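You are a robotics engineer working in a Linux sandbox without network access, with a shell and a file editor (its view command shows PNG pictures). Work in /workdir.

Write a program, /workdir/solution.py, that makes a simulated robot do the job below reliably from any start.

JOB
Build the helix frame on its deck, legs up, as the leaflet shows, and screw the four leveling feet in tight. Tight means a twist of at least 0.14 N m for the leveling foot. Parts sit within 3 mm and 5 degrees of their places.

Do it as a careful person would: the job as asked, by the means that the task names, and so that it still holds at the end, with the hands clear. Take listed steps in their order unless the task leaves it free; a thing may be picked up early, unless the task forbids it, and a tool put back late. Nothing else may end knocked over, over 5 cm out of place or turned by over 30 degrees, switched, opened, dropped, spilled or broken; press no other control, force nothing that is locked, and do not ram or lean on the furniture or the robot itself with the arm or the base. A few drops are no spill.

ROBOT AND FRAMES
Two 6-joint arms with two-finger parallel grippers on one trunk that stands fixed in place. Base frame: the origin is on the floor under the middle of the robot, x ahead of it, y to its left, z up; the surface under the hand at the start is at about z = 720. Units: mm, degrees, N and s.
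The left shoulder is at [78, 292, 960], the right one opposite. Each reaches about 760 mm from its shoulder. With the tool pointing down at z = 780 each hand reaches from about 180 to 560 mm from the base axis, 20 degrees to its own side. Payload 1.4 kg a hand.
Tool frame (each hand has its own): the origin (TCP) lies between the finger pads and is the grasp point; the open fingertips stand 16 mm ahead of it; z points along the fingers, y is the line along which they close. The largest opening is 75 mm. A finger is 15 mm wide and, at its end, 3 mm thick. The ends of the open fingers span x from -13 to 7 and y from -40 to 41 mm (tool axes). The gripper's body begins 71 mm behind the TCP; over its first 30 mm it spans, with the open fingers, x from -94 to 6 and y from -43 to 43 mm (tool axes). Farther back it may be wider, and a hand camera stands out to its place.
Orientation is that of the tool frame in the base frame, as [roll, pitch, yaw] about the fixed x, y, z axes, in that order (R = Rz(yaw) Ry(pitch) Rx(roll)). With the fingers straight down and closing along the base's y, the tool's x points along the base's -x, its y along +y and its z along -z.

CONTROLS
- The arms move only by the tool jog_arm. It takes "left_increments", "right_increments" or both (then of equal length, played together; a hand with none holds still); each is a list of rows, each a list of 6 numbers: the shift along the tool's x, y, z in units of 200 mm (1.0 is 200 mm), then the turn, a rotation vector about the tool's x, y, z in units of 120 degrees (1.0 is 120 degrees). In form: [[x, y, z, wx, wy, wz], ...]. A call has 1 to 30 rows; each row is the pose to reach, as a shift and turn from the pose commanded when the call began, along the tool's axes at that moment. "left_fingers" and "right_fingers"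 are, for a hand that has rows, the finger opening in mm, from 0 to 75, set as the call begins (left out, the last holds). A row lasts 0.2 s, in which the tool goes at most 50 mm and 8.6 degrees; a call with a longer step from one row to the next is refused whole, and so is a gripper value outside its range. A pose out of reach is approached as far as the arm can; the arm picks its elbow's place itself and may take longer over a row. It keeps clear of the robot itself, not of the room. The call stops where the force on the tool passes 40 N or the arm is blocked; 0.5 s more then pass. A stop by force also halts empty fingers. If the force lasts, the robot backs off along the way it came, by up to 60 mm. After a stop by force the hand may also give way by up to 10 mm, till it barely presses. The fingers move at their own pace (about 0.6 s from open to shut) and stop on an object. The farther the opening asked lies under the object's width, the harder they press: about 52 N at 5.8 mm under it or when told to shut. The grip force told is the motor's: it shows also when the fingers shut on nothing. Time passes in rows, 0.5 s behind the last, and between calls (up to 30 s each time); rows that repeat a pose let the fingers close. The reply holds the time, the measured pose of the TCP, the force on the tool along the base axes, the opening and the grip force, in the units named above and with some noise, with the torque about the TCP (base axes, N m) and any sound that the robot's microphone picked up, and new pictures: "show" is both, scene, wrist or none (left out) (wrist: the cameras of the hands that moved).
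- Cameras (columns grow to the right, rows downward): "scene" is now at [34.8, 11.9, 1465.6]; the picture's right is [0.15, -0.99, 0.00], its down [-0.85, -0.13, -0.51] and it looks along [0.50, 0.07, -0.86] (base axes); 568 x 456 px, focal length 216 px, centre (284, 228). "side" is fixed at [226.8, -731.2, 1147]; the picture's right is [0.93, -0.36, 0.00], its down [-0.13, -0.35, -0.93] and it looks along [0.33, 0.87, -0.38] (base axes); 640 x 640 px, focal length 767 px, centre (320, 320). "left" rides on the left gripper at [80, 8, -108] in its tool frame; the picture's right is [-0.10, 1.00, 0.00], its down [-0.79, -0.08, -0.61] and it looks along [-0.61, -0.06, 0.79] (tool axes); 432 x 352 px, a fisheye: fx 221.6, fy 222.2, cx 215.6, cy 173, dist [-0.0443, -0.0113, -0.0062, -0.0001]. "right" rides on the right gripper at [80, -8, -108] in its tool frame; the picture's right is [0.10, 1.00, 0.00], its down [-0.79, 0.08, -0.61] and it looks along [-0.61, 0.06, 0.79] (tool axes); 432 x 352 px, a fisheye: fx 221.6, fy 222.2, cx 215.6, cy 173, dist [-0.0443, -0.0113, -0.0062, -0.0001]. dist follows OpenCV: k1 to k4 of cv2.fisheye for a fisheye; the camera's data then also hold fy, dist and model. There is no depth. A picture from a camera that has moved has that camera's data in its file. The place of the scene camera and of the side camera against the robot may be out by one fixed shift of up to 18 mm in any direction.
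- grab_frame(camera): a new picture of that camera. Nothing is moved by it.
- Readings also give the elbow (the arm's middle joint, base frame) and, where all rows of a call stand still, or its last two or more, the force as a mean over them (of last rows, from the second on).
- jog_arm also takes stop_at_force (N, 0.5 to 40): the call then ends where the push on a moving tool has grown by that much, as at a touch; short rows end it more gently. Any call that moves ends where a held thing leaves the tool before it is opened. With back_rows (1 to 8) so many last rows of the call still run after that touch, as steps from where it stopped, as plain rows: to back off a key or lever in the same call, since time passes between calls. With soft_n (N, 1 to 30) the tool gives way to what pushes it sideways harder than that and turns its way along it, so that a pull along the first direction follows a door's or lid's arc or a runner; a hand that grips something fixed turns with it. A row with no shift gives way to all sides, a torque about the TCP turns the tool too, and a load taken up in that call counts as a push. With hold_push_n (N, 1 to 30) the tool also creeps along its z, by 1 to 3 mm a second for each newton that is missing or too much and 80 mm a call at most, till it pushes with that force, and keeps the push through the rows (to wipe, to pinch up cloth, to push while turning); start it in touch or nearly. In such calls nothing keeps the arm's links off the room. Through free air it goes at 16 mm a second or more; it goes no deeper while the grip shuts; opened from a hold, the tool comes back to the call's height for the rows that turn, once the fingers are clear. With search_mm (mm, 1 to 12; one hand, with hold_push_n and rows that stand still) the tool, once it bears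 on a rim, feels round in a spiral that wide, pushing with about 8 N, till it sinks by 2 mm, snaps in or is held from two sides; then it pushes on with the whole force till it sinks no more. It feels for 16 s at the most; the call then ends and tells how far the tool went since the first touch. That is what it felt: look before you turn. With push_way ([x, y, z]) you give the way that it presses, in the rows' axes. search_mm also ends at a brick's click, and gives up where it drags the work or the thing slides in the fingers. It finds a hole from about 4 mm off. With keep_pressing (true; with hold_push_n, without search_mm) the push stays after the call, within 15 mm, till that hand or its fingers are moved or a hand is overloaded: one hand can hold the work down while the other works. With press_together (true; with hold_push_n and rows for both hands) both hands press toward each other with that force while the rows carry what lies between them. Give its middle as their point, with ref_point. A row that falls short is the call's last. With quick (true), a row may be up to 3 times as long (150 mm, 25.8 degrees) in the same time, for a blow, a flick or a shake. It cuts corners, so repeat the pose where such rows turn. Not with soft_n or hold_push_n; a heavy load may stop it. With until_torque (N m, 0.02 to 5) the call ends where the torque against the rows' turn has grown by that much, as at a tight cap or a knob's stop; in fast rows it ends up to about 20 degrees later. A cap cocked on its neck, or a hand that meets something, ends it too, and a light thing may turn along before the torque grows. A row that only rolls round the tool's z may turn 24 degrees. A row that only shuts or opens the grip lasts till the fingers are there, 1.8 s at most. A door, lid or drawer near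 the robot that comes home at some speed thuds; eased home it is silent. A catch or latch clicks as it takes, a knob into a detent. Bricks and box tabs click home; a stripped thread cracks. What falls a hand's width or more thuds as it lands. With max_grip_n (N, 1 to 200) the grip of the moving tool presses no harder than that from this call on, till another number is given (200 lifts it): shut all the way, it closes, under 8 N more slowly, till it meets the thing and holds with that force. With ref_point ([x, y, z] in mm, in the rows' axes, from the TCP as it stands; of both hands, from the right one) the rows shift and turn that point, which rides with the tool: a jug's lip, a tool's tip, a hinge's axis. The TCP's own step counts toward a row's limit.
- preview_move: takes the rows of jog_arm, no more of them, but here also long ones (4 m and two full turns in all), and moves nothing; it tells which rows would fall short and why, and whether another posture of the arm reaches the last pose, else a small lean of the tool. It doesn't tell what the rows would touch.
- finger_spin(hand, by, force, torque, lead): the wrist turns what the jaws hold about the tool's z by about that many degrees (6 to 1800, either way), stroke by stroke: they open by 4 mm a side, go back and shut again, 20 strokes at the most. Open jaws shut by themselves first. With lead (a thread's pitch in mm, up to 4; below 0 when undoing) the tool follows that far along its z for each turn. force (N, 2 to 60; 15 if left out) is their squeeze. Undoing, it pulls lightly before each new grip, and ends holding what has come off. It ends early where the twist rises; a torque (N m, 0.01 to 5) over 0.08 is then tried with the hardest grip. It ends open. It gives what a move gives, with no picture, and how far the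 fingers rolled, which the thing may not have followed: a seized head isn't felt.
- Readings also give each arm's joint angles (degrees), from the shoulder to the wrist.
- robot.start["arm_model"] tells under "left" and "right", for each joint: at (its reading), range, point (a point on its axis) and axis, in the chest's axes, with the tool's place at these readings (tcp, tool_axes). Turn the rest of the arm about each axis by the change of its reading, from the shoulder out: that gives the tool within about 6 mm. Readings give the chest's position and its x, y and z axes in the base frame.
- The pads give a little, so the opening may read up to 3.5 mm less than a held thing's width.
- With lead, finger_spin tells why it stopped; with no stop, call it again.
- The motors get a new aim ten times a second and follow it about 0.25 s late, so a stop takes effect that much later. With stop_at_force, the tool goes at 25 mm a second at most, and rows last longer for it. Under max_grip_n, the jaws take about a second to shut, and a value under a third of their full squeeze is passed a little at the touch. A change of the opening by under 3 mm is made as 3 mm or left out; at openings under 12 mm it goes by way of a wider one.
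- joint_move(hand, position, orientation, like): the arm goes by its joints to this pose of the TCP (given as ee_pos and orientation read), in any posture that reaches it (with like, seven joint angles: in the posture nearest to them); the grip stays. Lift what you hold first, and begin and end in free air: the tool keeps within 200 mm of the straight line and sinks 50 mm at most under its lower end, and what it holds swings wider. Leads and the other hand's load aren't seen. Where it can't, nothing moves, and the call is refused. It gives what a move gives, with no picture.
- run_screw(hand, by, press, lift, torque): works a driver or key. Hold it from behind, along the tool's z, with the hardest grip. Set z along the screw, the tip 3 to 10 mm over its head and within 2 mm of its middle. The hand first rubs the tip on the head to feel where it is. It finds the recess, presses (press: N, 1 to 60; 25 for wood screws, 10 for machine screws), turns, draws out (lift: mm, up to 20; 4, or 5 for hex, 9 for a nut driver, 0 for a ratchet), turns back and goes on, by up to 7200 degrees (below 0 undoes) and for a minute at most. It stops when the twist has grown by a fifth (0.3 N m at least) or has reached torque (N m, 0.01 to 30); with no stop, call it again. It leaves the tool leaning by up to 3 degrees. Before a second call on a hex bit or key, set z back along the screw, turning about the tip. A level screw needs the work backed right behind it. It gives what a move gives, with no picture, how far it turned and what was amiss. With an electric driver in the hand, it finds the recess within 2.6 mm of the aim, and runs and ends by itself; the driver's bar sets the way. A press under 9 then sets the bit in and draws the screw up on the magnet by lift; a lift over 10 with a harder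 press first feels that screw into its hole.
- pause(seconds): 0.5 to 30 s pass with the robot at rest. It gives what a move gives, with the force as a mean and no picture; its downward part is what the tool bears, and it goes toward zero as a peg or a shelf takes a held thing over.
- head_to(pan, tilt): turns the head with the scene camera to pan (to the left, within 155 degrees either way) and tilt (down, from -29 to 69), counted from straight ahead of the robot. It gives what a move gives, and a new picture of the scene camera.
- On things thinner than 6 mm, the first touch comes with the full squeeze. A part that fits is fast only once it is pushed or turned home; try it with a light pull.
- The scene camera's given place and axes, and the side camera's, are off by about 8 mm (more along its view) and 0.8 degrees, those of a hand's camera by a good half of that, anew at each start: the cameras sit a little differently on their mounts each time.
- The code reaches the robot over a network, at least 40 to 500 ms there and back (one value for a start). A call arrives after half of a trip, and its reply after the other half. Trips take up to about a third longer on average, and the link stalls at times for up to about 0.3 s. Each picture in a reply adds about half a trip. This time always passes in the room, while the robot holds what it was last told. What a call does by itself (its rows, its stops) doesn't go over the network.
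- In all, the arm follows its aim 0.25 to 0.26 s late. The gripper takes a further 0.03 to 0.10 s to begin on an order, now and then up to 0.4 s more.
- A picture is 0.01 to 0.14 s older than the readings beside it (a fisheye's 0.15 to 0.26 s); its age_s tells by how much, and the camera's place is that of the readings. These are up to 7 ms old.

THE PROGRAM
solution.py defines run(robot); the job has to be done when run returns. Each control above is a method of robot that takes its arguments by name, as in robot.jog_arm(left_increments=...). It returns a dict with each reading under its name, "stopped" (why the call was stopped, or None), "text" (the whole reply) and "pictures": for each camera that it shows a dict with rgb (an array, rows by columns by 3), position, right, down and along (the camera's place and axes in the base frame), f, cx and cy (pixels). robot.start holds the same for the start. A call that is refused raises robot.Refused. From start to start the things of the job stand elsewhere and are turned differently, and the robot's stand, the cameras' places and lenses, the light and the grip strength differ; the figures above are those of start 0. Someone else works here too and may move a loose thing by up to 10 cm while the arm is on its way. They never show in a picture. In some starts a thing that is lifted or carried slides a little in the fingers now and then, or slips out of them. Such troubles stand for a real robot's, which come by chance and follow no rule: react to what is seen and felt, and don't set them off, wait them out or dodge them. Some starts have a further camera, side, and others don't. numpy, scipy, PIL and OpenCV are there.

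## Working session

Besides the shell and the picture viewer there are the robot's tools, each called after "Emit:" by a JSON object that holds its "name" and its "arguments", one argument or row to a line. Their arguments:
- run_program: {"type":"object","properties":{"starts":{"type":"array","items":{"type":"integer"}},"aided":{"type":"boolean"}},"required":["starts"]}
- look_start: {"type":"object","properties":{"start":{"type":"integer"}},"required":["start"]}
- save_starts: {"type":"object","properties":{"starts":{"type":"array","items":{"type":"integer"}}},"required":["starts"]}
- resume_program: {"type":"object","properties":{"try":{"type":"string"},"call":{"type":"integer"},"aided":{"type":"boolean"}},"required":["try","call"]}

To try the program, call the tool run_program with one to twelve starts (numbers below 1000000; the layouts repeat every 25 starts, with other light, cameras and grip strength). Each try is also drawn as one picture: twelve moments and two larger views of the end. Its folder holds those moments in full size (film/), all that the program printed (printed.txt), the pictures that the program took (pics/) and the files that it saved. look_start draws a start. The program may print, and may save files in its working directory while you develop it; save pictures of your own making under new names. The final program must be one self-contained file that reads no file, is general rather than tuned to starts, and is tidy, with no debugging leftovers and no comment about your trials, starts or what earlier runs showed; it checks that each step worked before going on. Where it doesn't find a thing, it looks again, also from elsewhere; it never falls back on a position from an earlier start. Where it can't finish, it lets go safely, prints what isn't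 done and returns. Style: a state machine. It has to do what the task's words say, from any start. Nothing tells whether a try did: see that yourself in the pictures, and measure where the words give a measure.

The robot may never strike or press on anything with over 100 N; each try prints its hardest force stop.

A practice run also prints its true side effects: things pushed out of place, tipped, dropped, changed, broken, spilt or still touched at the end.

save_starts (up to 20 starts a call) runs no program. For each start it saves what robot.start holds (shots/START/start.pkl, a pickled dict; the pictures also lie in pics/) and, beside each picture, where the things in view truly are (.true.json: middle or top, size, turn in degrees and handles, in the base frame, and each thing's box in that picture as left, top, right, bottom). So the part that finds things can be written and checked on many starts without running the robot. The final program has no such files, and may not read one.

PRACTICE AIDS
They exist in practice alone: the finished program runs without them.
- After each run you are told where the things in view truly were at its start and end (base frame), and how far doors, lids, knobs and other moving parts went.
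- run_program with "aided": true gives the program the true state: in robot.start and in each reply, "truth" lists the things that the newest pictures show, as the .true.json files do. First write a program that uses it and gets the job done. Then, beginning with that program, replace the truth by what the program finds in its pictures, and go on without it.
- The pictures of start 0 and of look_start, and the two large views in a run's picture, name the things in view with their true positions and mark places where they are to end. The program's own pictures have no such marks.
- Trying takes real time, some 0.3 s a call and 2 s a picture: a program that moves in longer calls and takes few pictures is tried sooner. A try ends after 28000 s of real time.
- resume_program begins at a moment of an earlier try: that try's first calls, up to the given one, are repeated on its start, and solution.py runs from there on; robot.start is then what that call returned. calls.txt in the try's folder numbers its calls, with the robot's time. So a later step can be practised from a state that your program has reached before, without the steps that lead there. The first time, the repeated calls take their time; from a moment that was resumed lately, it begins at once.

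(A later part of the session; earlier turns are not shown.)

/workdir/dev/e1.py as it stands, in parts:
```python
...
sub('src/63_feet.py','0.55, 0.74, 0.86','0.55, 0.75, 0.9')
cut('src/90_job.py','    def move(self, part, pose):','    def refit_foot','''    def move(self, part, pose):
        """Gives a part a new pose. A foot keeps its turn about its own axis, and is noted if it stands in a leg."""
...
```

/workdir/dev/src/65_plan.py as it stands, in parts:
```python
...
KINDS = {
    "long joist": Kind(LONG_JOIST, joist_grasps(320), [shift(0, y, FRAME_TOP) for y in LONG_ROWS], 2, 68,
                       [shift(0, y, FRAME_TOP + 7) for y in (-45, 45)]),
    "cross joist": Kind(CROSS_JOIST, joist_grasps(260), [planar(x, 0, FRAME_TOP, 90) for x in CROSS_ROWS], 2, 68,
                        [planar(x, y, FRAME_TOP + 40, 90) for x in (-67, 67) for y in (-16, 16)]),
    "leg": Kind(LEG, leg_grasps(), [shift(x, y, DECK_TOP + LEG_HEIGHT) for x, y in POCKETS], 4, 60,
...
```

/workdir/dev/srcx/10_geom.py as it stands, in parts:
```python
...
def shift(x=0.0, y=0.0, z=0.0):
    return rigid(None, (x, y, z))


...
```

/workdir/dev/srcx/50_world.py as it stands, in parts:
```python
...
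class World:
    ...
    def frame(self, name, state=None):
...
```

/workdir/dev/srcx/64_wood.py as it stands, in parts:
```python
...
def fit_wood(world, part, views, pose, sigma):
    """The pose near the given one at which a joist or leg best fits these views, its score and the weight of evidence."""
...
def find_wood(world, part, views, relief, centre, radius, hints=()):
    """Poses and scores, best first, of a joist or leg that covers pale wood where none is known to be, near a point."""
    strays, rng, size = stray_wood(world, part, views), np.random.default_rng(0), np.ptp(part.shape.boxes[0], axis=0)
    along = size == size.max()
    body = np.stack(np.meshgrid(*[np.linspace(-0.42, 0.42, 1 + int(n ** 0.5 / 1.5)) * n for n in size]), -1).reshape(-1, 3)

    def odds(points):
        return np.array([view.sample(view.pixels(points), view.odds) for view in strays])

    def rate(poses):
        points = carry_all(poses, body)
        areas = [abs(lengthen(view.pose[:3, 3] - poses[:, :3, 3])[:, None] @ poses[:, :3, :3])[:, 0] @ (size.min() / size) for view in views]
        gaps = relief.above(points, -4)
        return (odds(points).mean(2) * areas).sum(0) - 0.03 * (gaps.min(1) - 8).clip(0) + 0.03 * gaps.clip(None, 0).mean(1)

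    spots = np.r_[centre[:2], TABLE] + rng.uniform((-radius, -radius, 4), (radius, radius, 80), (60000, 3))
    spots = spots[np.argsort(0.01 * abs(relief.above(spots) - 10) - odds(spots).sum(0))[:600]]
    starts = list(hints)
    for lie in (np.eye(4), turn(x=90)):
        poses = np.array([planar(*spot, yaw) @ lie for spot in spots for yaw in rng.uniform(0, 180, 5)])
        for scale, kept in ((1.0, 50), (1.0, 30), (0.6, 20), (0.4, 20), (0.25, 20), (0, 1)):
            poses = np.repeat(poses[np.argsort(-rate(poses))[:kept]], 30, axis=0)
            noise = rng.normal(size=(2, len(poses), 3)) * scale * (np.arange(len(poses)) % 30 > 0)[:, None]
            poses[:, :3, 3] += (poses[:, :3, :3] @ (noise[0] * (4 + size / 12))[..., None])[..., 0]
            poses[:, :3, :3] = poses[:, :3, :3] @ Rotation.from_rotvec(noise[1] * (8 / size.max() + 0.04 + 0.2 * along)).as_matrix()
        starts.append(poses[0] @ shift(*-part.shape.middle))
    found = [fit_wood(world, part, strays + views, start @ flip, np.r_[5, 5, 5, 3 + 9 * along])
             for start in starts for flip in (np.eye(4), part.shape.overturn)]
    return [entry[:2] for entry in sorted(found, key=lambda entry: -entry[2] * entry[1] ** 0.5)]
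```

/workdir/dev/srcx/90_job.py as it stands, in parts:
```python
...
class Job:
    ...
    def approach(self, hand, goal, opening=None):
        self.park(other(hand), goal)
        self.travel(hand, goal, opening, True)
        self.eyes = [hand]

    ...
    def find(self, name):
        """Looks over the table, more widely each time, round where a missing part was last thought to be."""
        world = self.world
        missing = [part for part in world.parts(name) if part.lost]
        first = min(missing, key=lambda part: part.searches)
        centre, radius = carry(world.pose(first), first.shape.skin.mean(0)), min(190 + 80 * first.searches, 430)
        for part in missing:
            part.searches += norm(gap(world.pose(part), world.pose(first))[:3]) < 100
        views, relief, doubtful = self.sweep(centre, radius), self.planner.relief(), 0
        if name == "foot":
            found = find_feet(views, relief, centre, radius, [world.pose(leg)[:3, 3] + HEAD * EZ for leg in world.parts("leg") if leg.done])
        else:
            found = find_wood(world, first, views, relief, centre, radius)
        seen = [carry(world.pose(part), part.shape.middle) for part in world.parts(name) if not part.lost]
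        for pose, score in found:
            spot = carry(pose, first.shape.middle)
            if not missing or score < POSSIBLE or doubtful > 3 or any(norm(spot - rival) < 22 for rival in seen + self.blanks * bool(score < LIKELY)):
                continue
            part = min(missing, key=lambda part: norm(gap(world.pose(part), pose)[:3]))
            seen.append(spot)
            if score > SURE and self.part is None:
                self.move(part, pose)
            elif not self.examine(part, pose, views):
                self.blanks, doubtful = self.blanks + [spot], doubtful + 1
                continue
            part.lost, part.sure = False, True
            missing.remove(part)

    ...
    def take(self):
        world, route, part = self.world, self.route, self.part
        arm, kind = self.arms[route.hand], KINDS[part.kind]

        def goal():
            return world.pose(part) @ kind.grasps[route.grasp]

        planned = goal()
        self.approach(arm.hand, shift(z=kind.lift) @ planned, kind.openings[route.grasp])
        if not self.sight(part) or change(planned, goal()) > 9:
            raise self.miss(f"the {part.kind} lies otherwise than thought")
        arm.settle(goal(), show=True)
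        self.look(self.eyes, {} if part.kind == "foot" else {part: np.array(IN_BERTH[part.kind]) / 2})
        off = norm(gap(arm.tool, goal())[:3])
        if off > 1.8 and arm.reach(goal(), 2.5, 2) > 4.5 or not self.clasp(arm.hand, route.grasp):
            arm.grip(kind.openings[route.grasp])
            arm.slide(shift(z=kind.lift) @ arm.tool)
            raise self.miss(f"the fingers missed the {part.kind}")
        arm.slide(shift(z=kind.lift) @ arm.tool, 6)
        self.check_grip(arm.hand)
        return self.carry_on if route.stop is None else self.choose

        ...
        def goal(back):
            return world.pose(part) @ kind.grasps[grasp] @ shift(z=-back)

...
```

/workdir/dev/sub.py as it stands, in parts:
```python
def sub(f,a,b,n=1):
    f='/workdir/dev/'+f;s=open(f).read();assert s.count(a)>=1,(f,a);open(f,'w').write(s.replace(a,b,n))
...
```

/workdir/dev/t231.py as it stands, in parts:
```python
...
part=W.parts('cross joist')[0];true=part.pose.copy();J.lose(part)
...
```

```bash
cd /workdir/dev; cat t231.py t236.py b236.py t236b.py t236c.py t236d.py re_.py
```

```text
from re_ import *
r=Re('026_start231',{'deck':(352,3,-91),'joist rack':(433,314,1),'leg rack':(418,-299,-1)});W=r.W;J=r.J
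for i,p in enumerate(W.parts('long joist')): p.parent,p.pose,p.seat,p.done='deck',KINDS['long joist'].seats[i],i,True
print([W.pose(p)[:3,3] for p in W.parts('cross joist')])
for n in (121,122,124,121,122,124): r.look(n)
part=W.parts('cross joist')[0];true=part.pose.copy();J.lose(part)
J.planner.edge=200;J.planner.fences=fences(W.frame('deck'),600)
V={n:r.look(n) for n in r.names if 127<=n<=164}
pickle.dump((W.mean,),open('/tmp/w.pkl','wb'))
T=W.frame('joist rack')@true
def rep(found): print(*['\n  %.2f %s'%(s,gap(T,p).round(1)) for p,s in found])
rel=J.planner.relief()
for ns,rad in (((127,129,130,131,132,134),190),((142,144,145,146,147,148,150),270),(range(151,161),350)):
    rep(find_wood(W,part,[V[n] for n in ns if n in V],rel,T[:3,3],rad))
for ns in ((135,136,137),(139,140,141)):
    vs=[V[n] for n in ns]+[V[n] for n in (127,129,130,131,132,134)]
    rep(find_wood(W,part,vs,rel,T[:3,3],40,[T]))
    print(fit_wood(W,part,vs,T,ASTRAY)[1:])
S=stray_wood(W,part,[V[n] for n in (127,129,130,131,132,134,135,136,137)])
sheet([np.dstack([(128+127*v.odds).astype(np.uint8)]*3)//2+v.rgb[:,:,::-1]//2 for v in S],3)
from re_ import *
r=Re('026_start236',{'deck':(357,-100,-89),'joist rack':(471,219,-1),'leg rack':(393,-409,10)});W=r.W;J=r.J
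for k in ('long joist','cross joist','leg'):
    for i,p in enumerate(W.parts(k)): p.parent,p.pose,p.seat,p.done='deck',KINDS[k].seats[i].copy(),i,True
for n in (392,418,419,420,421,422,425,427,429,431,432,434,436,438,392,420,425,427,429): r.look(n)
print(W.frame('deck')[:3,3])
foot=W.parts('foot')[0];foot.lost=False;J.part=foot
seat=min(range(4),key=lambda i:norm((W.frame('deck')@KINDS['foot'].seats[i])[:2,3]-(267,17)))
leg=J.leg_in(seat)
def both(a,b):
    r.view(b,75,False);va=r.view(a,27.5,False);vb=r.view(b,75,False);return [va,vb]
V=both(398,401)
T=W.tool('right');print(T[:3,2],T[:3,3])
tilt=np.degrees(np.arccos(-T[2,2]));foot.parent='right';foot.width=27.5
foot.pose=inv(head_grasp(0,-round(tilt/15)*15));print(tilt,W.pose(foot)[:3,2:].T)
if W.pose(foot)[2,2]<.9: foot.pose=inv(head_grasp(0,round(tilt/15)*15));print(W.pose(foot)[:3,2:].T)
J.route=Route(0,foot,seat,'right',0,seat);J.eyes=['right','left']
_f=fit_known_foot
def fit_known_foot(*a):
    p,s=_f(*a);print('    known',len(a[0]),a[2:4],'%.2f'%s,None if p is None else (inv(W.tool('right'))@p)[:3,2:].T.round(2).ravel());return p,s
import devlib;devlib.fit_known_foot=fit_known_foot
for (a,b),th in (((398,401),2),((402,403),0),((407,408),0),((411,412),1)):
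    V=both(a,b);J.view=lambda h:V[h=='left']
    fit,seen=J.check_hold(th);print(a,fit.sound,seen,foot.pose[:3,2:].T.ravel(),J.misfit(foot,seat),'tool',W.tool('right')[:3,3],W.pose(foot)[:3,2])
    for v in V: print('      view',v.camera,_f([v],W.pose(foot),.3,.5,np.zeros(3))[1])
from re_ import *
r=Re('026_start236',{'deck':(357,-100,-89),'joist rack':(471,219,-1),'leg rack':(393,-409,10)});W=r.W;J=r.J
for k in ('long joist','cross joist','leg'):
    for i,p in enumerate(W.parts(k)): p.parent,p.pose,p.seat,p.done='deck',KINDS[k].seats[i].copy(),i,True
for n in (392,418,419,420,421,422,425,427,429,431,432,434,436,438,392,420,425,427,429): r.look(n,quiet=True)
J.planner.edge=200;J.planner.fences=fences(W.frame('deck'),500)
ns=sorted(n for n in r.names if 418<=n<=458 or 646<=n<=720)
V={n:r.look(n,quiet=True) for n in ns};rel=J.planner.relief();P=np.array([326,-83,740.]);ims=[]
from re_ import *
r=Re('026_start236',{'deck':(357,-100,-89),'joist rack':(471,219,-1),'leg rack':(393,-409,10)});W=r.W;J=r.J
for k in ('long joist','cross joist','leg'):
    for i,p in enumerate(W.parts(k)): p.parent,p.pose,p.seat,p.done='deck',KINDS[k].seats[i].copy(),i,True
for n in (392,418,419,420,421,422,425,427,429,431,432,434,436,438,392,420,425,427,429): r.look(n,quiet=True)
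J.planner.edge=200;J.planner.fences=fences(W.frame('deck'),500)
ns=sorted(n for n in r.names if 418<=n<=458 or 646<=n<=720)
V={n:r.look(n,quiet=True) for n in ns};rel=J.planner.relief();P=np.array([326,-83,740.]);ims=[]
for n in ns:
    v=V[n];px=v.pixels(P)
    if v.clear(px,v.open):
        im=cv2.resize(cv2.getRectSubPix(np.ascontiguousarray(v.rgb[:,:,::-1]),(64,64),tuple(map(float,px))),None,fx=1.9,fy=1.9,interpolation=cv2.INTER_CUBIC)
        cv2.putText(im,f'{n} {int(rel.shows(v.pose[:3,3],P))} {norm(v.pose[:3,3]-P):.0f}',(2,12),0,.4,(0,255,255),1);ims.append(im)
sheet(ims,10)
for a,b,rad in ((421,434,190),(436,451,270),(646,663,350),(668,686,430),(696,720,430)):
    vs=[V[n] for n in ns if a<=n<=b];c=np.array([267,17,840.])
    F=find_feet(vs,rel,c,rad,[]);print(a,b,len(vs),*['%.2f%s'%(s,p[:3,3].round()) for p,s in F[:5]],'| at true: %.2f'%fit_lying_foot(vs,rel,P,[5])[1],[ '%.2f'%s for p,s in F if norm(p[:3,3]-P)<15])
from b236 import *
ring=11*np.c_[np.cos(RIM),np.sin(RIM),0*RIM][::4]
def share(eye,c): return rel.shows(eye,c+ring-12*EZ).mean()
print([(n,round(share(V[n].pose[:3,3],P),1)) for n in ns if V[n].clear(V[n].pixels(P),V[n].open) and rel.shows(V[n].pose[:3,3],P)])
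for sel in ((418,420,421,434),(690,692,694),(690,694,698),(681,712,698),(690,691,692),(692,693,694)):
    p,s=fit_lying_foot([V[n] for n in sel],rel,P,[5,2.5]);print(sel,'%.2f'%s,p[:3,2:].T.ravel(),[round(float(Patch(V[n],p[:3,3]).score(p[None,:3,3],p[None,:3,2])[0]),2) for n in sel])
foot=W.parts('foot')[0];foot.lost=False;foot.parent='deck';J.move(foot,fit_lying_foot([V[n] for n in (690,692,694,698)],rel,P,[5,2.5])[0])
for i,f in enumerate(W.parts('foot')[1:]): f.lost,f.done,f.parent,f.seat,f.pose=False,True,'deck',i,KINDS['foot'].seats[i]
for h in HANDS: W.angles[h]=W.readings(h,PARKS[h])
rt=J.planner.next_route([foot],[3]);print(rt and vars(rt))
from b236 import *
import time
for h in HANDS: W.angles[h]=W.readings(h,PARKS[h])
foot=W.parts('foot')[0];foot.lost=False;foot.parent='deck'
for i,f in enumerate(W.parts('foot')[1:]): f.lost,f.done,f.parent,f.seat,f.pose=False,True,'deck',i,KINDS['foot'].seats[i]
rng=np.random.default_rng(1);res=collections.defaultdict(list);rel=J.planner.relief([foot]);D=W.frame('deck');t0=time.time()
while sum(map(len,res.values()))<240:
    t=rng.choice([48,48,94,180]);y=rng.uniform(0,360);ax=rot(y*EZ)@rot(t*EY)@EZ
    c=carry(D,(rng.uniform(-125,125),rng.uniform(-95,95),25))
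    c2,_=resting(rel)(c[None],ax[None]);P=aligned(shift(*c2[0]),ax)
    pts=np.vstack([carry(P,[(15*math.cos(a),15*math.sin(a),z) for a in RIM for z in (-6,5)]),carry(P,[(0,0,-18)])])
    if rel.above(pts).min()<-1.5 or c2[0,2]>752: continue
    near=rel.above(pts,4).min()<-3
    if not near and rng.random()<.6: continue
    foot.pose=inv(D)@P
    res[t,near].append(max(J.planner.takes(h,KINDS['foot'],P,rel).max() for h in HANDS))
for k,v in sorted(res.items()): v=np.array(v);print(k,len(v),'none %.2f graze %.2f'%((v<-500).mean(),((v>-500)&(v<-25)).mean()))
print(len(KINDS['foot'].grasps),time.time()-t0)
"""rebuilds a world from the pictures of a clean run"""
from devlib import *
def start_of(s):
    d=sorted(glob.glob(f'/workdir/runs/*_start{s}/rec.pkl'))[-1];n,k,r=pickle.load(open(d,'rb'))
    for p in r['pictures'].values(): p['rgb']=cv2.imdecode(p['rgb'],1)
    return r
class Re:
    def __init__(s,run,bases):
        s.d='/workdir/runs/'+run+'/pics/';st=start_of(run.split('start')[1])
        class R: start=st
        s.J=Job(R);s.W=W=s.J.world
        for b,p in bases.items(): W.place(b,planar(p[0],p[1],TABLE,p[2]),(6,6,1.5))
        s.names={int(os.path.basename(f)[:3]):os.path.basename(f)[4:-4] for f in glob.glob(s.d+'*.png')}
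        for h in HANDS: W.angles[h]=W.readings(h,PARKS[h])
        for n in (2,4): W.fit_mount(s.view(n))
    def view(s,n,opening=75,park=True):
        W=s.W;h=s.names[n];p=loadpic(f'{s.d}{n:03d}_{h}')
        T=View(p).given@inv(W.mounts[h]);q=W.chains[h].solve(T)[0]
        if park: W.angles[other(h)]=W.readings(other(h),PARKS[other(h)])
        at=W.slots[h,'play'];kept=math.exp(-norm(q-W.angles[h])/15)
        W.mean[at]*=kept;W.cov[at]*=kept;W.cov[:,at]*=kept;W.cov[at,at]+=np.diag(PLAY**2*(1.03-kept**2))
        W.angles[h],W.openings[h]=q,opening
        v=W.view({'pictures':{h:p}},h);v.n=n;return v
    def look(s,n,opening=75,quiet=False):
        f=s.W.accept(s.W.measure([s.view(n,opening)],None,True))
        if not quiet: print(n,f.sound,'%.2f/%d'%f.support(view=0),end='; ')
        return f.views[0]
```

```bash
cd /workdir/dev; time python3 t231.py 2>&1 | tail -50; cat spy.py; sed -n 1,40p src/50_world.py
```

```text
[array([432.63, 335.  , 775.  ]), array([431.9 , 376.99, 775.  ]), array([431.17, 418.98, 775.  ])]
121 True 0.90/833; 122 True 0.96/1234; 124 True 0.90/956; 121 True 0.90/834; 122 True 0.96/1233; 124 True 0.90/956; 162 True 0.96/947; 164 True 0.97/774; 139 True 0.98/638; 140 True 0.97/529; 152 True 0.99/405; 131 True 0.98/668; 144 True 0.99/470; 153 True 0.94/700; 160 True 0.95/539; 148 True 0.99/436; 146 True 0.91/559; 163 True 0.99/409; 150 True 0.96/572; 147 True 0.98/296; 130 True 0.97/703; 159 True 0.94/682; 145 True 0.95/761; 142 True 0.97/899; 135 True 0.97/622; 141 True 0.92/495; 137 True 0.99/499; 136 True 0.97/586; 129 True 0.96/738; 132 True 0.99/448; 154 True 0.96/512; 158 True 0.98/552; 127 True 0.90/959; 151 True 0.98/958; 156 True 1.00/493; 134 True 1.00/513; 157 True 0.93/972; 
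  0.62 [-29.6  35.  -37.7 -94.3  -1.7  -0.2] 
  0.62 [-30.2  -4.9 -34.7  85.8   1.5  -0.1] 
  0.53 [-40.   35.5 -36.9 -82.   -4.6  -4.9] 
  0.49 [-46.8  -6.8 -32.5  94.2   1.   -0.3]

  0.44 [-40.6  36.9 -43.3  -4.1 121.6 127.6] 
  0.42 [ -42.6   -1.2  -45.7    4.1 -138.9  114.4] 
  0.39 [-43.2  37.6 -38.3 -80.5  -1.4  -2.5] 
  0.44 [-42.2   0.6 -47.5  99.4   1.3   0. ]

  0.48 [-37.2  -3.4 -43.5 105.8   2.1  -0.2] 
  0.48 [ -42.9   -3.6  -43.4    3.  -143.2  108.6] 
  0.45 [ -44.7   34.9  -32.5    1.8 -108.6 -143.3] 
  0.44 [-43.7  35.  -32.7 -74.4  -1.3   0.1]

  1.00 [-0.8  0.  -0.1  0.8  0.1 -0.2] 
  0.91 [  -0.8    0.6  -40.1 -179.2   -3.1    0.1] 
  0.79 [-35.3  -0.5  -0.1   0.7   0.2  -0.1] 
  0.59 [ -30.6   -3.5  -44.4    2.8 -137.7  115.5] 
  0.55 [-42.6  35.8 -37.5  -1.9 115.7 137.8] 
  0.42 [-46.3  -0.9 -41.4 166.2   3.8  -3. ]
(np.float64(1.3740839956970798), np.float64(718.3731463272561))

  1.02 [-1.   0.3 -0.1  0.7  0.1 -0.2] 
  0.92 [  -1.1    0.9  -40.1 -179.2   -3.2    0.2] 
  0.48 [ -45.1   -5.   -34.4   -1.3  122.6 -131.7] 
  0.49 [-46.2  -2.8 -43.4 115.2   2.   -0.2] 
  0.47 [-37.3  33.6 -26.7 -65.2  -1.3  -0.5] 
  0.49 [-41.1  35.8 -39.6  -7.2 118.3 128.7]
(np.float64(1.3672711360019356), np.float64(782.7146235326267))
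# dev only: logging wrappers
import sys as _sys, traceback as _tb
_J=[None]
def _n(): return getattr(_J[0].robot,'n',0)
def _f(a): return '['+' '.join(f'{v:.1f}' for v in np.ravel(a))+']'
_NAMES={'long joist':'long joist','cross joist':'cross joist','leg':'frame leg','foot':'leveling foot'}
_MID={'long joist':-23.5,'cross joist':-20,'leg':-50,'foot':-6}
_TR={}
def _truth(part):
    """error of the estimate against the truth, relative to the deck"""
    tr=_TR.get('last');dk=_TR.get('deck')
    if not tr or not dk or part.kind not in _NAMES: return ''
    W=_J[0].world;D=planar(*dk['centre'][:2],720,dk['yaw']);E=W.frame('deck')
    if abs(wrap(yaw_of(D)-yaw_of(E)))>90: D=D@turn(z=180)
    P=D@inv(E)@W.pose(part);c=carry(P,(0,0,_MID[part.kind]))
    ts=[t for t in tr if t['name']==_NAMES[part.kind]]
    if not ts: return 'T none'
    t=min(ts,key=lambda t:norm(c-t['centre']))
    return f"T est-true {_f(c-t['centre'])} z{t['centre'][2]:.0f} tilt {t['tilt']}/{np.degrees(np.arccos(np.clip(P[2,2],-1,1))):.0f}"
class Recorder2(Recorder):
    def __getattr__(self,name):
        c=Recorder.__getattr__(self,name)
        def call(**k):
            r=c(**k)
            if r.get('truth') and r.get('pictures'):
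                _TR['last']=r['truth']
                for t in r['truth']:
                    if t['name']=='frame deck': _TR['deck']=t
            for p in (r.get('pictures') or {}).values(): p['call']=self.n
            if 'clock' in r: _TR['clock']=r['clock']
            extra=[l for l in r.get('text','').split('\n') if l and ('out of reach' in l or not l.startswith(('left','right','clock','chest','head','stops so far')))]
            if name!='grab_frame' and (extra or r.get('stopped')): log(self.n,'  !',name,r.get('stopped'),str(extra)[:300])
            return r
        return call
def _wrap_state(name):
    o=getattr(Job,name)
    def f(self):
        r=self.route;x=''
        if name in('take','carry_on') and r: x=f'{r.part.kind} {r.hand} seat {r.seat} stop {r.stop} passed {r.passed} score {r.score:.1f}'+(f' grasp {r.grasp} w{KINDS[r.part.kind].widths[r.grasp]} {_f(KINDS[r.part.kind].grasps[r.grasp][:3,2:].T)} axis {_f(self.world.pose(r.part)[:3,2])}' if name=='take' else '')
        log(_n(),f"== {name} t={_TR.get('clock',0):.0f} cpu={_tm.process_time():.0f} tries={self.tries}",x)
        try: return o(self)
        except Setback: raise
        except Exception as e:
            log(_n(),'EXC',_tb.format_exc());_TR['exc']=_TR.get('exc',0)+1;raise
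    f.__name__=name;setattr(Job,name,f)
for _s in 'survey turn_head take_stock search study draw_deck choose take carry_on lay_down hand_over bring seat let_go screw tighten recover give_up finish'.split(): _wrap_state(_s)
_oo=World.measure;_oa=World.accept
_OBS=None if globals().get('OFFLINE') else open('obs.stream','wb')
_ov=World.view
def _view(self,reply,camera):
    v=_ov(self,reply,camera);v.call=reply['pictures'][camera].get('call',0);return v
World.view=_view
def _measure(self,views,free=None,wide=False):
    if _OBS:
        _pk.dump(dict(n=_n(),mean=self.mean,cov=self.cov.astype(np.float32),angles=self.angles,openings=self.openings,wide=wide,items=[(i.kind,i.parent,i.pose,i.seat,i.lost) for i in self.items],astray=[i.astray for i in self.items],edge=_J[0].planner.edge,
            views=[(v.camera,v.call) for v in views],free={self.items.index(i):s for i,s in (free or {}).items()},scene=self.scene_camera),_OBS);_OBS.flush()
    f=_oo(self,views,free,wide);f.free=free;f.wide=wide;f.prev=_TR.get('prev');_TR['prev']=(_n(),[round(f.amount[i]) for i in free or {}]);return f
def _accept(self,f):
    views,free=f.views,f.free
    h=views[0].camera;b=inv(self.frame('deck'))@self.frame(h+' camera');old={i:i.pose for i in free or {}}
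    _oa(self,f)
    log(_n(),'look',h[0],'+'*(len(views)-1),'W'*f.wide,'ok' if f.sound else 'UNSOUND','%.2f/%d'%f.support(view=0),'inn',_f(gap(b,inv(self.frame('deck'))@self.frame(h+' camera'))),
        *[f'| {i.kind} {f.share[i]:.2f}/{f.amount[i]:.0f} d{_f(gap(np.eye(4),inv(old[i])@i.pose))} {_truth(i)}' for i in free or {}],*([f'vs {_TR["prev"][1]}' if not f.wide else f'vs {f.prev[1]}'] if free and _TR['prev'][0]==_n() and (f.prev or [0])[0]==_n() or free and not f.wide and _TR['prev'][1]!=[round(f.amount[i]) for i in free] else []))
    return f
World.measure=_measure;World.accept=_accept
_om=Job.move
def _move(self,foot,pose):
    b=self.world.pose(foot);_om(self,foot,pose);log(_n(),'  moved',foot.kind,_f(gap(b,self.world.pose(foot))),_truth(foot))
Job.move=_move
_of=fit_known_foot
def fit_known_foot(*a):
    p,s=_of(*a);log('    fit_known',len(a[0]),a[2:],'%.2f'%s,'' if p is None else _f(p[:3,2:].T));return p,s
_off=find_feet
def find_feet(*a):
    r=_off(*a);log('    find_feet',len(a[0]),_f(a[2]),a[3],*['%.2f%s'%(s,_f(p[:3,3])) for p,s in r[:7]]);return r
_ofw=fit_wood
def fit_wood(*a):
    p,s,e=_ofw(*a);log('    fit_wood','%.2f %.0f'%(s,e),_f(gap(a[3],p)),_f(p[:3].T));return p,s,e
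_oex=Job.examine
def _examine(self,part,pose,*a):
    r=_oex(self,part,pose,*a);log(_n(),'  examine',part.kind,r,_f(pose[:3,3]));return r
Job.examine=_examine
_omt=Planner.meeting
def _meeting(self,part,stop):
    T,g=_omt(self,part,stop);log(_n(),'  meeting',None if T is None else (_f(T[:3,2:].T),g,KINDS[part.kind].widths[g],_f((T@part.pose@KINDS[part.kind].grasps[g])[:3,2])));return T,g
Planner.meeting=_meeting
_omi=Job.misfit;_LM=[None]
def _misfit(self,part,seat):
    m=_omi(self,part,seat)
    if _LM[0]!=(_n(),_f(m)):
        _LM[0]=(_n(),_f(m));log(_n(),'  misfit',_f(m),'F',_f(self.arms[part.parent].reply[part.parent+'_contact_force']) if part.parent in HANDS else '')
    return m
Job.misfit=_misfit
_oc=Job.clasp
def _clasp(self,hand,grasp):
    part=self.part;e=gap(self.world.pose(part)@KINDS[part.kind].grasps[grasp],self.arms[hand].tool);ok=_oc(self,hand,grasp);log(_n(),'  clasp',ok,self.arms[hand].opening,'err',_f(e));return ok
Job.clasp=_clasp
_ot=Arm.torque;_LT=[None]
def _torque(self,point):
    t=_ot(self,point)
    if _LT[0]!=_n(): _LT[0]=_n();log(_n(),'  torque %.2f'%t,int(_J[0].part.turned),'lag6 %.1f'%(self.aim-self.angles)[5],'F',_f(self.reply[self.hand+'_contact_force']),self.opening)
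    return t
Arm.torque=_torque
_ost=Planner.stroke
def _stroke(self,foot):
    r=_ost(self,foot);log('  stroke',r[0],r[1],r[2][:1],r[2][-1:]);return r
Planner.stroke=_stroke
_op=Planner.pull
def _pull(self):
    r=_op(self);log('  pull',self.edge,_f(self.world.frame('deck')[:2,3]),'%.1f'%yaw_of(self.world.frame('deck')),_f(r));return r
Planner.pull=_pull
_print=print
def print(*a):
    log(_n(),'PRINT',*a);s=' '.join(map(str,a))
    if s.startswith(('not done','the frame')): _print(s[:90],_TR.get('said',0),_TR.get('exc',''))
    elif not s.endswith('in place'): _TR['said']=_TR.get('said',0)+1
_ol=locate
def locate(view,base,items):
    r=_ol(view,base,items);log('  locate',base,'%.2f'%r[1]);return r
_oi=Job.__init__
def _init(self,robot): _J[0]=self;_oi(self,robot)
Job.__init__=_init
def run(robot):
    try: Job(Recorder2(robot) if not globals().get('OFFLINE') else robot).run()
    except Exception as e:
        if globals().get('OFFLINE'): raise
        log(_tb.format_exc());_print('CRASH',repr(e)[:150])

_ofm=World.fit_mount
def _fit_mount(self,view):
    r=_ofm(self,view);log('  mount',view.camera,r,_f(self.mean[self.slots[view.camera,'mount']]));return r
World.fit_mount=_fit_mount
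# ---------------------------------------------------------------- what is known about the scene

HANDS = ("left", "right")
BASES = ("deck", "joist rack", "leg rack")
SAG = np.array([0, 0.08, 0.05, 0.7, 0.3, 0.3])  # degrees that each joint yields per N m, unseen by its motor
TRUNK = (130, 840)  # front and top of the robot's own plate, from which the arms keep their distance
WALL = 440.0  # the nearest that the wall on the left, beyond the joist rack, can be
PLAY = np.array([0.9, 0.9, 0.9, 0.25, 0.25, 0.25])  # error of the tool's pose that is new at each place
DOUBTS = {
    **{(hand, key): sigma for hand in HANDS for key, sigma in (
        ("zero", [1.0, 1.2, 1.2, 2.4, 1.8, 1.8]), ("sag", [0, 0.08, 0.15, 0.3, 0.3, 0.3]), ("base", [10, 6, 4]),
        ("mount", [1.5, 1.5, 1.5, 0.3, 0.3, 0.3]), ("play", PLAY))},
    "scene": [8, 8, 8, 0.6, 0.6, 0.6],
    **{base: [0, 0, 0] for base in BASES},
}


def other(hand):
    return HANDS[hand == "left"]


class Item:
    """A shape with its pose in a parent frame: the deck, a rack or a hand."""

    def __init__(self, kind, shape, parent, pose, lost=False):
        self.kind, self.shape, self.parent, self.pose = kind, shape, parent, pose
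        self.seat = self.target = None  # the seat on the deck that it stands in, and the one that it is meant for
        self.like = np.eye(4)  # which of its like turns it has in the seat
        self.width = 0.0  # the opening at which the fingers took it
        self.turned = 0.0  # how far it has been screwed in
        self.shunned = 0.0  # for each grasp, how much speaks against trying it again
        self.failures = collections.Counter()  # how often, in this grasp, it failed to be seated or handed over
        self.searches = 0  # how often it has been searched for since it got lost
        self.sure, self.done, self.lost, self.astray = True, False, lost, lost


class World:
    """A Kalman filter over the arms' errors, the cameras' mounts and the places of deck and racks."""

    def __init__(self, start):
real	0m39.799s
user	0m47.230s
sys	0m1.158s
```

```bash
cd /workdir/dev; cat src/60_arm.py; sed -n 1,75p src/25_parts.py
```

```text
# ---------------------------------------------------------------- moving an arm

SHAKE = np.array([0.3, 1.2, -1.1, 1.0, 0.6, 0.7])  # a swing, in degrees, that just frees each joint from its friction
DRAG = np.array([0.25, 0.9, 0.3, 0.55, 0.5, 0.35])  # how far friction holds each joint behind its aim
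CALM = [*np.linspace(1.6, 0.6, 13), 0]  # swings that die away


class Arm:
    """Sends rows to one arm, and keeps track of the joint angles that its motors aim at."""

    def __init__(self, robot, world, hand):
        self.robot, self.world, self.hand = robot, world, hand
        self.chain = world.chains[hand]
        self.aim, self.synced = world.angles[hand], None
        self.droop = np.array([0, -0.08, -0.25, 0.15, 0, 0])
        self.reply = robot.start

    @property
    def angles(self):
        return self.world.angles[self.hand]

    @property
    def tool(self):
        return self.world.tool(self.hand)

    @property
    def opening(self):
        return self.world.openings[self.hand]

    @property
    def sure(self):
        """Whether the aim is known exactly: a stop of either arm resets it to where the tool is."""
        return self.synced == self.world.stops and abs(self.aim - self.angles).max() < 2.5

    def take(self, reply):
        self.reply = reply
        reply["stopped"] = reply["stopped"] or any("out of reach" in name for name in reply)
        self.world.read(reply)
        if reply["stopped"]:
            self.aim = self.angles
        return reply

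    def jump(self, angles):
        """A move by the joints in free air, after which the aim is known exactly."""
        pose = self.chain.pose(angles)
        reply = self.robot.joint_move(hand=self.hand, position=pose[:3, 3].tolist(),
                                      orientation=to_euler(pose[:3, :3]).tolist(), like=np.insert(angles, 2, 0).tolist())
        self.aim, self.synced = angles, self.world.stops
        return self.take(reply)

    def rows(self, aims):
        back = inv(self.chain.pose(self.aim))
        steps = [back @ self.chain.pose(aim) for aim in aims]
        return [[*(step[:3, 3] / 200).tolist(), *(rotvec(step[:3, :3]) / 120).tolist()] for step in steps]

    def spaced(self, aims, most):
        """The aims, with more between them wherever a step would exceed most (mm, degrees) or rush a joint."""
        out, last = [], self.aim
        for aim in aims:
            for count in itertools.count(1 + int(abs(aim - last).max() / (1.2 * most[1]))):
                poses = [self.chain.pose(q) for q in np.linspace(last, aim, count + 1)]
                steps = np.array([gap(a, b) for a, b in zip(poses, poses[1:])]).reshape(-1, 2, 3)
                if (np.linalg.norm(steps, axis=2) < most).all():
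                    break
            out += list(np.linspace(last, aim, count + 1)[1:])
            last = aim
        return out

    def play(self, aims, fingers=None, show=False, **options):
        aims = self.spaced(aims, (44, 20 if options.get("quick") else 8.2))
        if fingers is not None:
            options[self.hand + "_fingers"] = float(fingers)
        for first in range(0, len(aims), 30):
            part = aims[first:first + 30]
            if show and first + 30 >= len(aims):
                options["show"] = "wrist"
            options[self.hand + "_increments"] = self.rows(part)
            reply = self.robot.jog_arm(**options)
            self.aim = part[-1]
            if self.take(reply)["stopped"]:
                break
        return self.reply

    def aims(self, poses):
        return [self.world.readings(self.hand, pose) + self.droop for pose in poses]

    def shaken(self, poses, sizes=1.2):
        """Aims that swing about these poses, so that friction leaves no joint behind."""
        sizes = np.broadcast_to(sizes, len(poses)) * (-1) ** np.arange(len(poses))
        return [aim + SHAKE * size for aim, size in zip(self.aims(poses), sizes)]

    def led(self, poses):
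        """Aims that run ahead of these poses by as much as friction holds each joint back."""
        aims = np.array(self.aims(poses))
        return list(aims + DRAG * np.tanh(np.gradient(aims, axis=0) / 0.15))

    def line(self, goal, step=12.0, start=None):
        """An even number of poses along the straight way from the tool, or from start, to goal."""
        start = self.tool if start is None else start
        way = gap(start, goal)
        count = 2 * max(1, math.ceil(max(norm(way[:3]) / step, norm(way[3:]) / 5) / 2))
        return [nudge(start, way * (k + 1) / count) for k in range(count)]

    def slide(self, goal, step=8.0, **options):
        """Goes straight to a pose, shaking itself free of friction, and stands still there."""
        line = self.line(goal, step)
        return self.play(self.shaken(line + [goal] * 2, [1.2] * len(line) + [0, 0]), **options)

    def settle(self, goal, step=6.0, **options):
        """Goes straight to a pose in free air, comes to rest on it, and learns how far the arm droops there."""
        line = self.line(goal, step) if norm(gap(self.tool, goal)[:3]) > step else []
        reply = self.play(self.shaken(line + [goal] * len(CALM), [1.2] * len(line) + CALM), **options)
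        miss = self.world.readings(self.hand, goal) - self.angles
        if abs(miss).max() < 1.0:
            self.droop = self.droop + 0.35 * miss
        return reply

    def reach(self, goal, near=1.5, tries=3, **options):
        """Settles again and again, aiming against its miss, till it is near a pose. Returns the miss in mm."""
        bias = np.zeros(6)
        for _ in range(tries):
            stopped = self.settle(nudge(goal, bias), **options)["stopped"]
            miss = gap(self.tool, goal)
            if stopped or norm(miss[:3]) < near:
                break
            bias += 0.4 * miss
        return norm(miss[:3])

    def relax(self):
        """Takes the aim back to where the tool is, so that it neither pushes nor pulls."""
        return self.play(self.shaken([self.tool] * 5, [1.2, 1.0, 0.8, 0.6, 0]))

    def grip(self, opening, **options):
        return self.play([self.aim] * 3, fingers=opening, **options)

    def torque(self, point):
        """The torque, in N m, that acts on the tool about the plumb line through a point."""
        lever = (self.tool[:3, 3] - point) / 1000
        return self.reply[self.hand + "_torque"][2] + np.cross(lever, self.reply[self.hand + "_contact_force"])[2]
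# ---------------------------------------------------------------- the parts of the kit

TABLE = 720.0
DECK_TOP = 9.0
FRAME_TOP = DECK_TOP + 40
LONG_ROWS, CROSS_ROWS = (-105.0, 0.0, 105.0), (-135.0, 0.0, 135.0)
POCKETS = [(x, y) for x in (-118.0, 118.0) for y in (-88.0, 88.0)]
LEG_HEIGHT, LEG_WIDTH = 100.0, 24.0
JOIST_WIDTH = 9.0
RACK_FLOOR = 6.0
HEAD, HEAD_RADIUS, STUD, STUD_RADIUS = 13.5, 15.0, 12.0, 4.0  # a foot's origin is the middle of its head
THREAD = 5.0  # how high a foot stands over its seat before it is turned


def top_edges(points, along, face):
    return face[:, 2] > 0.5


def make_deck():
    boxes = [box(span(0, 330), span(0, 270), (0, DECK_TOP))]
    for i, j in itertools.product((1, -1), repeat=2):
        boxes += [box((i * 96.5, i * 105.5), (j * 66.5, j * 99), (DECK_TOP, 41)),
                  box((i * 105.5, i * 129), (j * 66.5, j * 75.5), (DECK_TOP, 41))]
    slots = [box(span(x, 30.4), span(y, 9.3), (-1, DECK_TOP + 0.01)) for x in (-60, 60) for y in LONG_ROWS]
    return Shape(boxes, slots, 3.0, lambda p: np.where(p[:, 2:] < 20, ORANGE, (0, 0.6, 0.8)), top_edges)


def make_joist(long):
    """A joist along x, with the origin in the middle of its top. Among other wood only its top shows well."""
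    thick = span(0, JOIST_WIDTH)
    if long:
        boxes = [box(span(0, 320), thick, (-40, 0))] + [box(span(x, 30), thick, (-47, -40)) for x in (-60, 60)]
        notches = [box(span(x, 9.6), thick, (-20, 1)) for x in CROSS_ROWS]
    else:
        boxes = [box(span(0, 260), thick, (-40, 0))]
        notches = [box(span(x, 9.6), thick, (-41, -20)) for x in LONG_ROWS]
    joist = Shape(boxes, notches, 3.0, keep=lambda points, along, face: points[:, 2] > -0.1)
    joist.whole, joist.astray = Shape(boxes, notches, 3.0), Shape(boxes, notches, 3.0)
    joist.astray.signed[:] = False
    return joist


def make_leg():
    """A leg with the origin in the middle of its top, where a grey insert with a dark hole sits."""
    leg = Shape([box(span(0, LEG_WIDTH), span(0, LEG_WIDTH), (-LEG_HEIGHT, 0))], step=2.5)
    leg.signed[:] = False
    leg.add_ring(9.2, (-0.6, 0, 0.8))
    leg.add_ring(4.15, np.negative(LIGHT))
    return leg


DECK, LEG = make_deck(), make_leg()
LONG_JOIST, CROSS_JOIST = make_joist(True), make_joist(False)
FOOT = Shape([box(span(0, a), span(0, b), span(0, HEAD)) for a, b in ((30, 12), (23, 23), (12, 30))]
             + [box(span(0, 2 * STUD_RADIUS), span(0, 2 * STUD_RADIUS), (-HEAD / 2 - STUD, 0))],
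             keep=lambda p, along, face: np.zeros(len(p), bool))
JOIST_RACK = Shape([box(span(0, 340), span(0, 250), (0, RACK_FLOOR))], step=5.0, tint=ORANGE, keep=top_edges,
                   extras=[box(span(x, 20), span(0, 250), (0, 28)) for x in (-90, 90)])
LEG_RACK = Shape([box(span(0, 280), span(0, 200), (0, RACK_FLOOR)),
                  box(span(0, 260), span(-50, 50), (RACK_FLOOR, 22)),
                  box(span(0, 260), span(50, 24), (RACK_FLOOR, 22))],
                 step=4.0, tint=lambda p: np.where(p[:, 2:] < 10, ORANGE, LIGHT), keep=top_edges)
JOIST_BERTHS = [("long joist" if i < 3 else "cross joist", shift(0, 42 * i - 105, 55)) for i in range(6)]
LEG_BERTHS = [shift(x, -50, RACK_FLOOR + LEG_HEIGHT) for x in (-105, -35, 35, 105)]

# ---------------------------------------------------------------- the gripper

FINGER_Z = [-52, -45, -30, -15, -10, -5, 5, 14]
FINGER_THICKNESS = [23.85, 21.3, 15.0, 8.65, 7.0, 6.2, 4.4, 2.75]
FINGER_FRONT = 6.5


def make_finger(side):
    """What the hand's camera sees of a finger's outline, with the pad at y = 0."""
    z = np.arange(13.5, -52, -1.5)
```

```bash
cd /workdir/dev; cat > /tmp/e.py <<'EOF'
from sub import sub
sub('src/64_wood.py','''    found = [fit_wood(world, part, strays + views, start @ flip, np.r_[5, 5, 5, 3 + 9 * along])
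             for start in starts for flip in (np.eye(4), part.shape.overturn)]
    return [entry[:2] for entry in sorted(found, key=lambda entry: -entry[2] * entry[1] ** 0.5)]
''','''    found = []
    for changes in ((np.eye(4), part.shape.overturn), [shift(*along * size * share) for share in (-0.14, -0.07, 0.07, 0.14)]):
        found += [fit_wood(world, part, strays + views, start @ step, np.r_[5, 5, 5, 3 + 9 * along]) for start in starts for step in changes]
        found.sort(key=lambda entry: -entry[2] * entry[1] ** 0.5)
        starts = [found[0][0]]
    return [entry[:2] for entry in found]
''')
sub('src/50_world.py','''        self.searches = 0  # how often it has been searched for since it got lost
''','''        self.searches = 0  # how often it has been searched for since it got lost
        self.source = parent, pose  # where it was last taken from
''')
sub('src/90_job.py','''            found = find_wood(world, first, views, relief, centre, radius)
''','''            places = [first.source, *(("deck", KINDS[name].seats[seat]) for seat in {first.target} - {None})]
            found = find_wood(world, first, views, relief, centre, radius, [world.frame(base) @ pose for base, pose in places])
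''')
sub('src/90_job.py','''        planned = goal()
        self.approach(arm.hand, shift''','''        planned, part.source = goal(), (part.parent, part.pose)
        self.approach(arm.hand, shift''')
EOF
python3 /tmp/e.py; cat >> t231.py <<'EOF'
EOF
sed -i 's/rel,T\[:3,3\],rad))/rel,T[:3,3],rad,[T@shift(x=35)]))/; s/rel,T\[:3,3\],40,\[T\]/rel,T[:3,3],40,[T@shift(x=-35)]/; s/for p,s in found\])/for p,s in found[:4]])/' t231.py; time python3 t231.py 2>&1 | tail -32; sed -n 412,440p src/90_job.py; grep -n "def choose" -A28 src/90_job.py
```

```text
[array([432.63, 335.  , 775.  ]), array([431.9 , 376.99, 775.  ]), array([431.17, 418.98, 775.  ])]
121 True 0.90/833; 122 True 0.96/1234; 124 True 0.90/956; 121 True 0.90/834; 122 True 0.96/1233; 124 True 0.90/956; 162 True 0.96/947; 164 True 0.97/774; 139 True 0.98/638; 140 True 0.97/529; 152 True 0.99/405; 131 True 0.98/668; 144 True 0.99/470; 153 True 0.94/700; 160 True 0.95/539; 148 True 0.99/436; 146 True 0.91/559; 163 True 0.99/409; 150 True 0.96/572; 147 True 0.98/296; 130 True 0.97/703; 159 True 0.94/682; 145 True 0.95/761; 142 True 0.97/899; 135 True 0.97/622; 141 True 0.92/495; 137 True 0.99/499; 136 True 0.97/586; 129 True 0.96/738; 132 True 0.99/448; 154 True 0.96/512; 158 True 0.98/552; 127 True 0.90/959; 151 True 0.98/958; 156 True 1.00/493; 134 True 1.00/513; 157 True 0.93/972; 
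  0.82 [29.5  0.8 -0.2  0.2  0.1 -0.2] 
  0.79 [  29.1    1.   -40.2 -179.6   -3.2    0.2] 
  0.62 [-29.6  35.  -37.7 -94.3  -1.7  -0.2] 
  0.62 [-30.2  -4.9 -34.7  85.8   1.5  -0.1]

  0.87 [19.9  0.6  0.7 -0.   0.2 -0.1] 
  0.83 [  19.3    0.6  -39.3 -179.9   -3.3    0.3] 
  0.44 [-40.6  36.9 -43.3  -4.1 121.6 127.6] 
  0.42 [ -42.6   -1.2  -45.7    4.1 -138.9  114.4]

  0.79 [28.9  1.   0.2  0.2  0.2 -0.2] 
  0.76 [  29.     1.2  -39.8 -179.7   -3.2    0.2] 
  0.48 [-37.2  -3.4 -43.5 105.8   2.1  -0.2] 
  0.48 [ -42.9   -3.6  -43.4    3.  -143.2  108.6]

  0.82 [-30.4  -0.4  -0.1   0.8   0.1  -0.1] 
  0.78 [ -31.     0.2  -40.1 -179.1   -3.2    0.2] 
  0.79 [-35.3  -0.5  -0.1   0.7   0.2  -0.1] 
  0.59 [ -30.6   -3.5  -44.4    2.8 -137.7  115.5]
(np.float64(1.3740839956970798), np.float64(718.3731463272561))

  0.83 [-21.7   0.   -0.1   0.7   0.1  -0.1] 
  0.78 [ -31.1    0.4  -40.1 -179.3   -3.2    0.1] 
  0.48 [ -45.1   -5.   -34.4   -1.3  122.6 -131.7] 
  0.49 [-46.2  -2.8 -43.4 115.2   2.   -0.2]
(np.float64(1.3672711360019356), np.float64(782.7146235326267))
            start, hold = arm.tool, inv(arm.tool) @ world.frame("deck")
            lever = (start[:3, 3] - world.frame("deck")[:3, 3])[1]
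            aside = shift(y=beyond[1]) @ start
            line = arm.line(aside, 4) + arm.line(nudge(start, np.r_[beyond, 0, 0, -0.022 * lever]), 5, aside)
            arm.play(arm.shaken(line, 1.0))
            arm.relax()
            world.place("deck", arm.tool @ hold, (5, 5, 1.5))
        arm.grip(28)
        arm.slide(shift(z=70) @ arm.tool, show=True)
        if not self.look([hand], wide=True).sound:
            raise Setback("the deck is not where it was pulled to", self.survey)
        return self.draw_deck

    def choose(self):
        """Decides what comes next, in the leaflet's order."""
        world = self.world
        self.tries += 0.25
        name = next((name for name in KINDS if world.free_seats(name)), None)
        if name is None or self.tries > PATIENCE:
            return self.give_up if name else self.finish
        parts, seats = [part for part in world.parts(name) if not part.done], world.free_seats(name)
        missing, known = [part for part in parts if part.lost], [part for part in parts if not part.lost]
        for self.part in known:
            if not self.part.sure:
                return self.study
            if self.is_seated(self.part) and self.part.seat == self.part.target:
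                return self.screw if name == "foot" else self.tick
        begun = [part for part in known if part.target in seats
                 and (name != "foot" or part.parent in HANDS or world.pose(part)[2, 3] > TABLE + LEG_HEIGHT)]
425:    def choose(self):
426-        """Decides what comes next, in the leaflet's order."""
427-        world = self.world
428-        self.tries += 0.25
429-        name = next((name for name in KINDS if world.free_seats(name)), None)
430-        if name is None or self.tries > PATIENCE:
431-            return self.give_up if name else self.finish
432-        parts, seats = [part for part in world.parts(name) if not part.done], world.free_seats(name)
433-        missing, known = [part for part in parts if part.lost], [part for part in parts if not part.lost]
434-        for self.part in known:
435-            if not self.part.sure:
436-                return self.study
437-            if self.is_seated(self.part) and self.part.seat == self.part.target:
438-                return self.screw if name == "foot" else self.tick
439-        begun = [part for part in known if part.target in seats
440-                 and (name != "foot" or part.parent in HANDS or world.pose(part)[2, 3] > TABLE + LEG_HEIGHT)]
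441-        route = None
442-        if begun:
443-            route = self.planner.next_route(begun[:1], [begun[0].target])
444-        elif known and all(part.searches > (1 if name == "foot" else 3) for part in missing):
445-            route = self.planner.next_route(known, seats)
446-        if route:
447-            self.route, self.part, route.part.target = route, route.part, route.seat
448-            return self.carry_on if route.part.parent in HANDS else self.take
449-        if any(part.searches < 5 for part in missing):
450-            self.part = missing[0]
451-            return self.search
452-        for part in known:
453-            part.sure = FalseTraceback (most recent call last):
  File "/tmp/e.py", line 1, in <module>
    from sub import sub
ModuleNotFoundError: No module named 'sub'

real	0m42.901s
user	0m51.023s
sys	0m1.220s
```

```bash
cd /workdir/dev; PYTHONPATH=. python3 /tmp/e.py; time python3 t231.py 2>&1 | tail -27
```

```text
121 True 0.90/833; 122 True 0.96/1234; 124 True 0.90/956; 121 True 0.90/834; 122 True 0.96/1233; 124 True 0.90/956; 162 True 0.96/947; 164 True 0.97/774; 139 True 0.98/638; 140 True 0.97/529; 152 True 0.99/405; 131 True 0.98/668; 144 True 0.99/470; 153 True 0.94/700; 160 True 0.95/539; 148 True 0.99/436; 146 True 0.91/559; 163 True 0.99/409; 150 True 0.96/572; 147 True 0.98/296; 130 True 0.97/703; 159 True 0.94/682; 145 True 0.95/761; 142 True 0.97/899; 135 True 0.97/622; 141 True 0.92/495; 137 True 0.99/499; 136 True 0.97/586; 129 True 0.96/738; 132 True 0.99/448; 154 True 0.96/512; 158 True 0.98/552; 127 True 0.90/959; 151 True 0.98/958; 156 True 1.00/493; 134 True 1.00/513; 157 True 0.93/972; 
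  1.02 [-0.5  0.3 -0.1  0.3  0.1 -0.2] 
  1.02 [-0.7  0.3 -0.1  0.3  0.1 -0.2] 
  0.82 [29.5  0.8 -0.2  0.2  0.1 -0.2] 
  0.79 [  29.1    1.   -40.2 -179.6   -3.2    0.2]

  0.99 [-1.3  0.2  0.7  0.5  0.  -0.1] 
  0.99 [-1.2  0.2  0.7  0.6  0.  -0.1] 
  0.87 [19.9  0.6  0.7 -0.   0.2 -0.1] 
  0.85 [29.5  0.7  0.7  0.1  0.2 -0.1]

  0.96 [-0.8  0.5  0.2  0.2  0.1 -0.1] 
  0.96 [-0.7  0.5  0.2  0.2  0.1 -0.1] 
  0.79 [28.9  1.   0.2  0.2  0.2 -0.2] 
  0.76 [  29.     1.2  -39.8 -179.7   -3.2    0.2]

  1.01 [-0.8  0.  -0.1  0.8  0.1 -0.2] 
  1.00 [-0.8  0.  -0.1  0.8  0.1 -0.2] 
  0.82 [-30.4  -0.4  -0.1   0.8   0.1  -0.1] 
  0.78 [ -31.     0.2  -40.1 -179.1   -3.2    0.2]
(np.float64(1.3740839956970798), np.float64(718.3731463272561))

  1.02 [-1.   0.3 -0.1  0.7  0.1 -0.2] 
  1.01 [-1.   0.3 -0.1  0.7  0.1 -0.2] 
  0.83 [-21.7   0.   -0.1   0.7   0.1  -0.1] 
  0.82 [-31.   -0.1  -0.    0.7   0.1  -0.1]
(np.float64(1.3672711360019356), np.float64(782.7146235326267))
real	0m53.396s
user	1m4.452s
sys	0m1.108s
```

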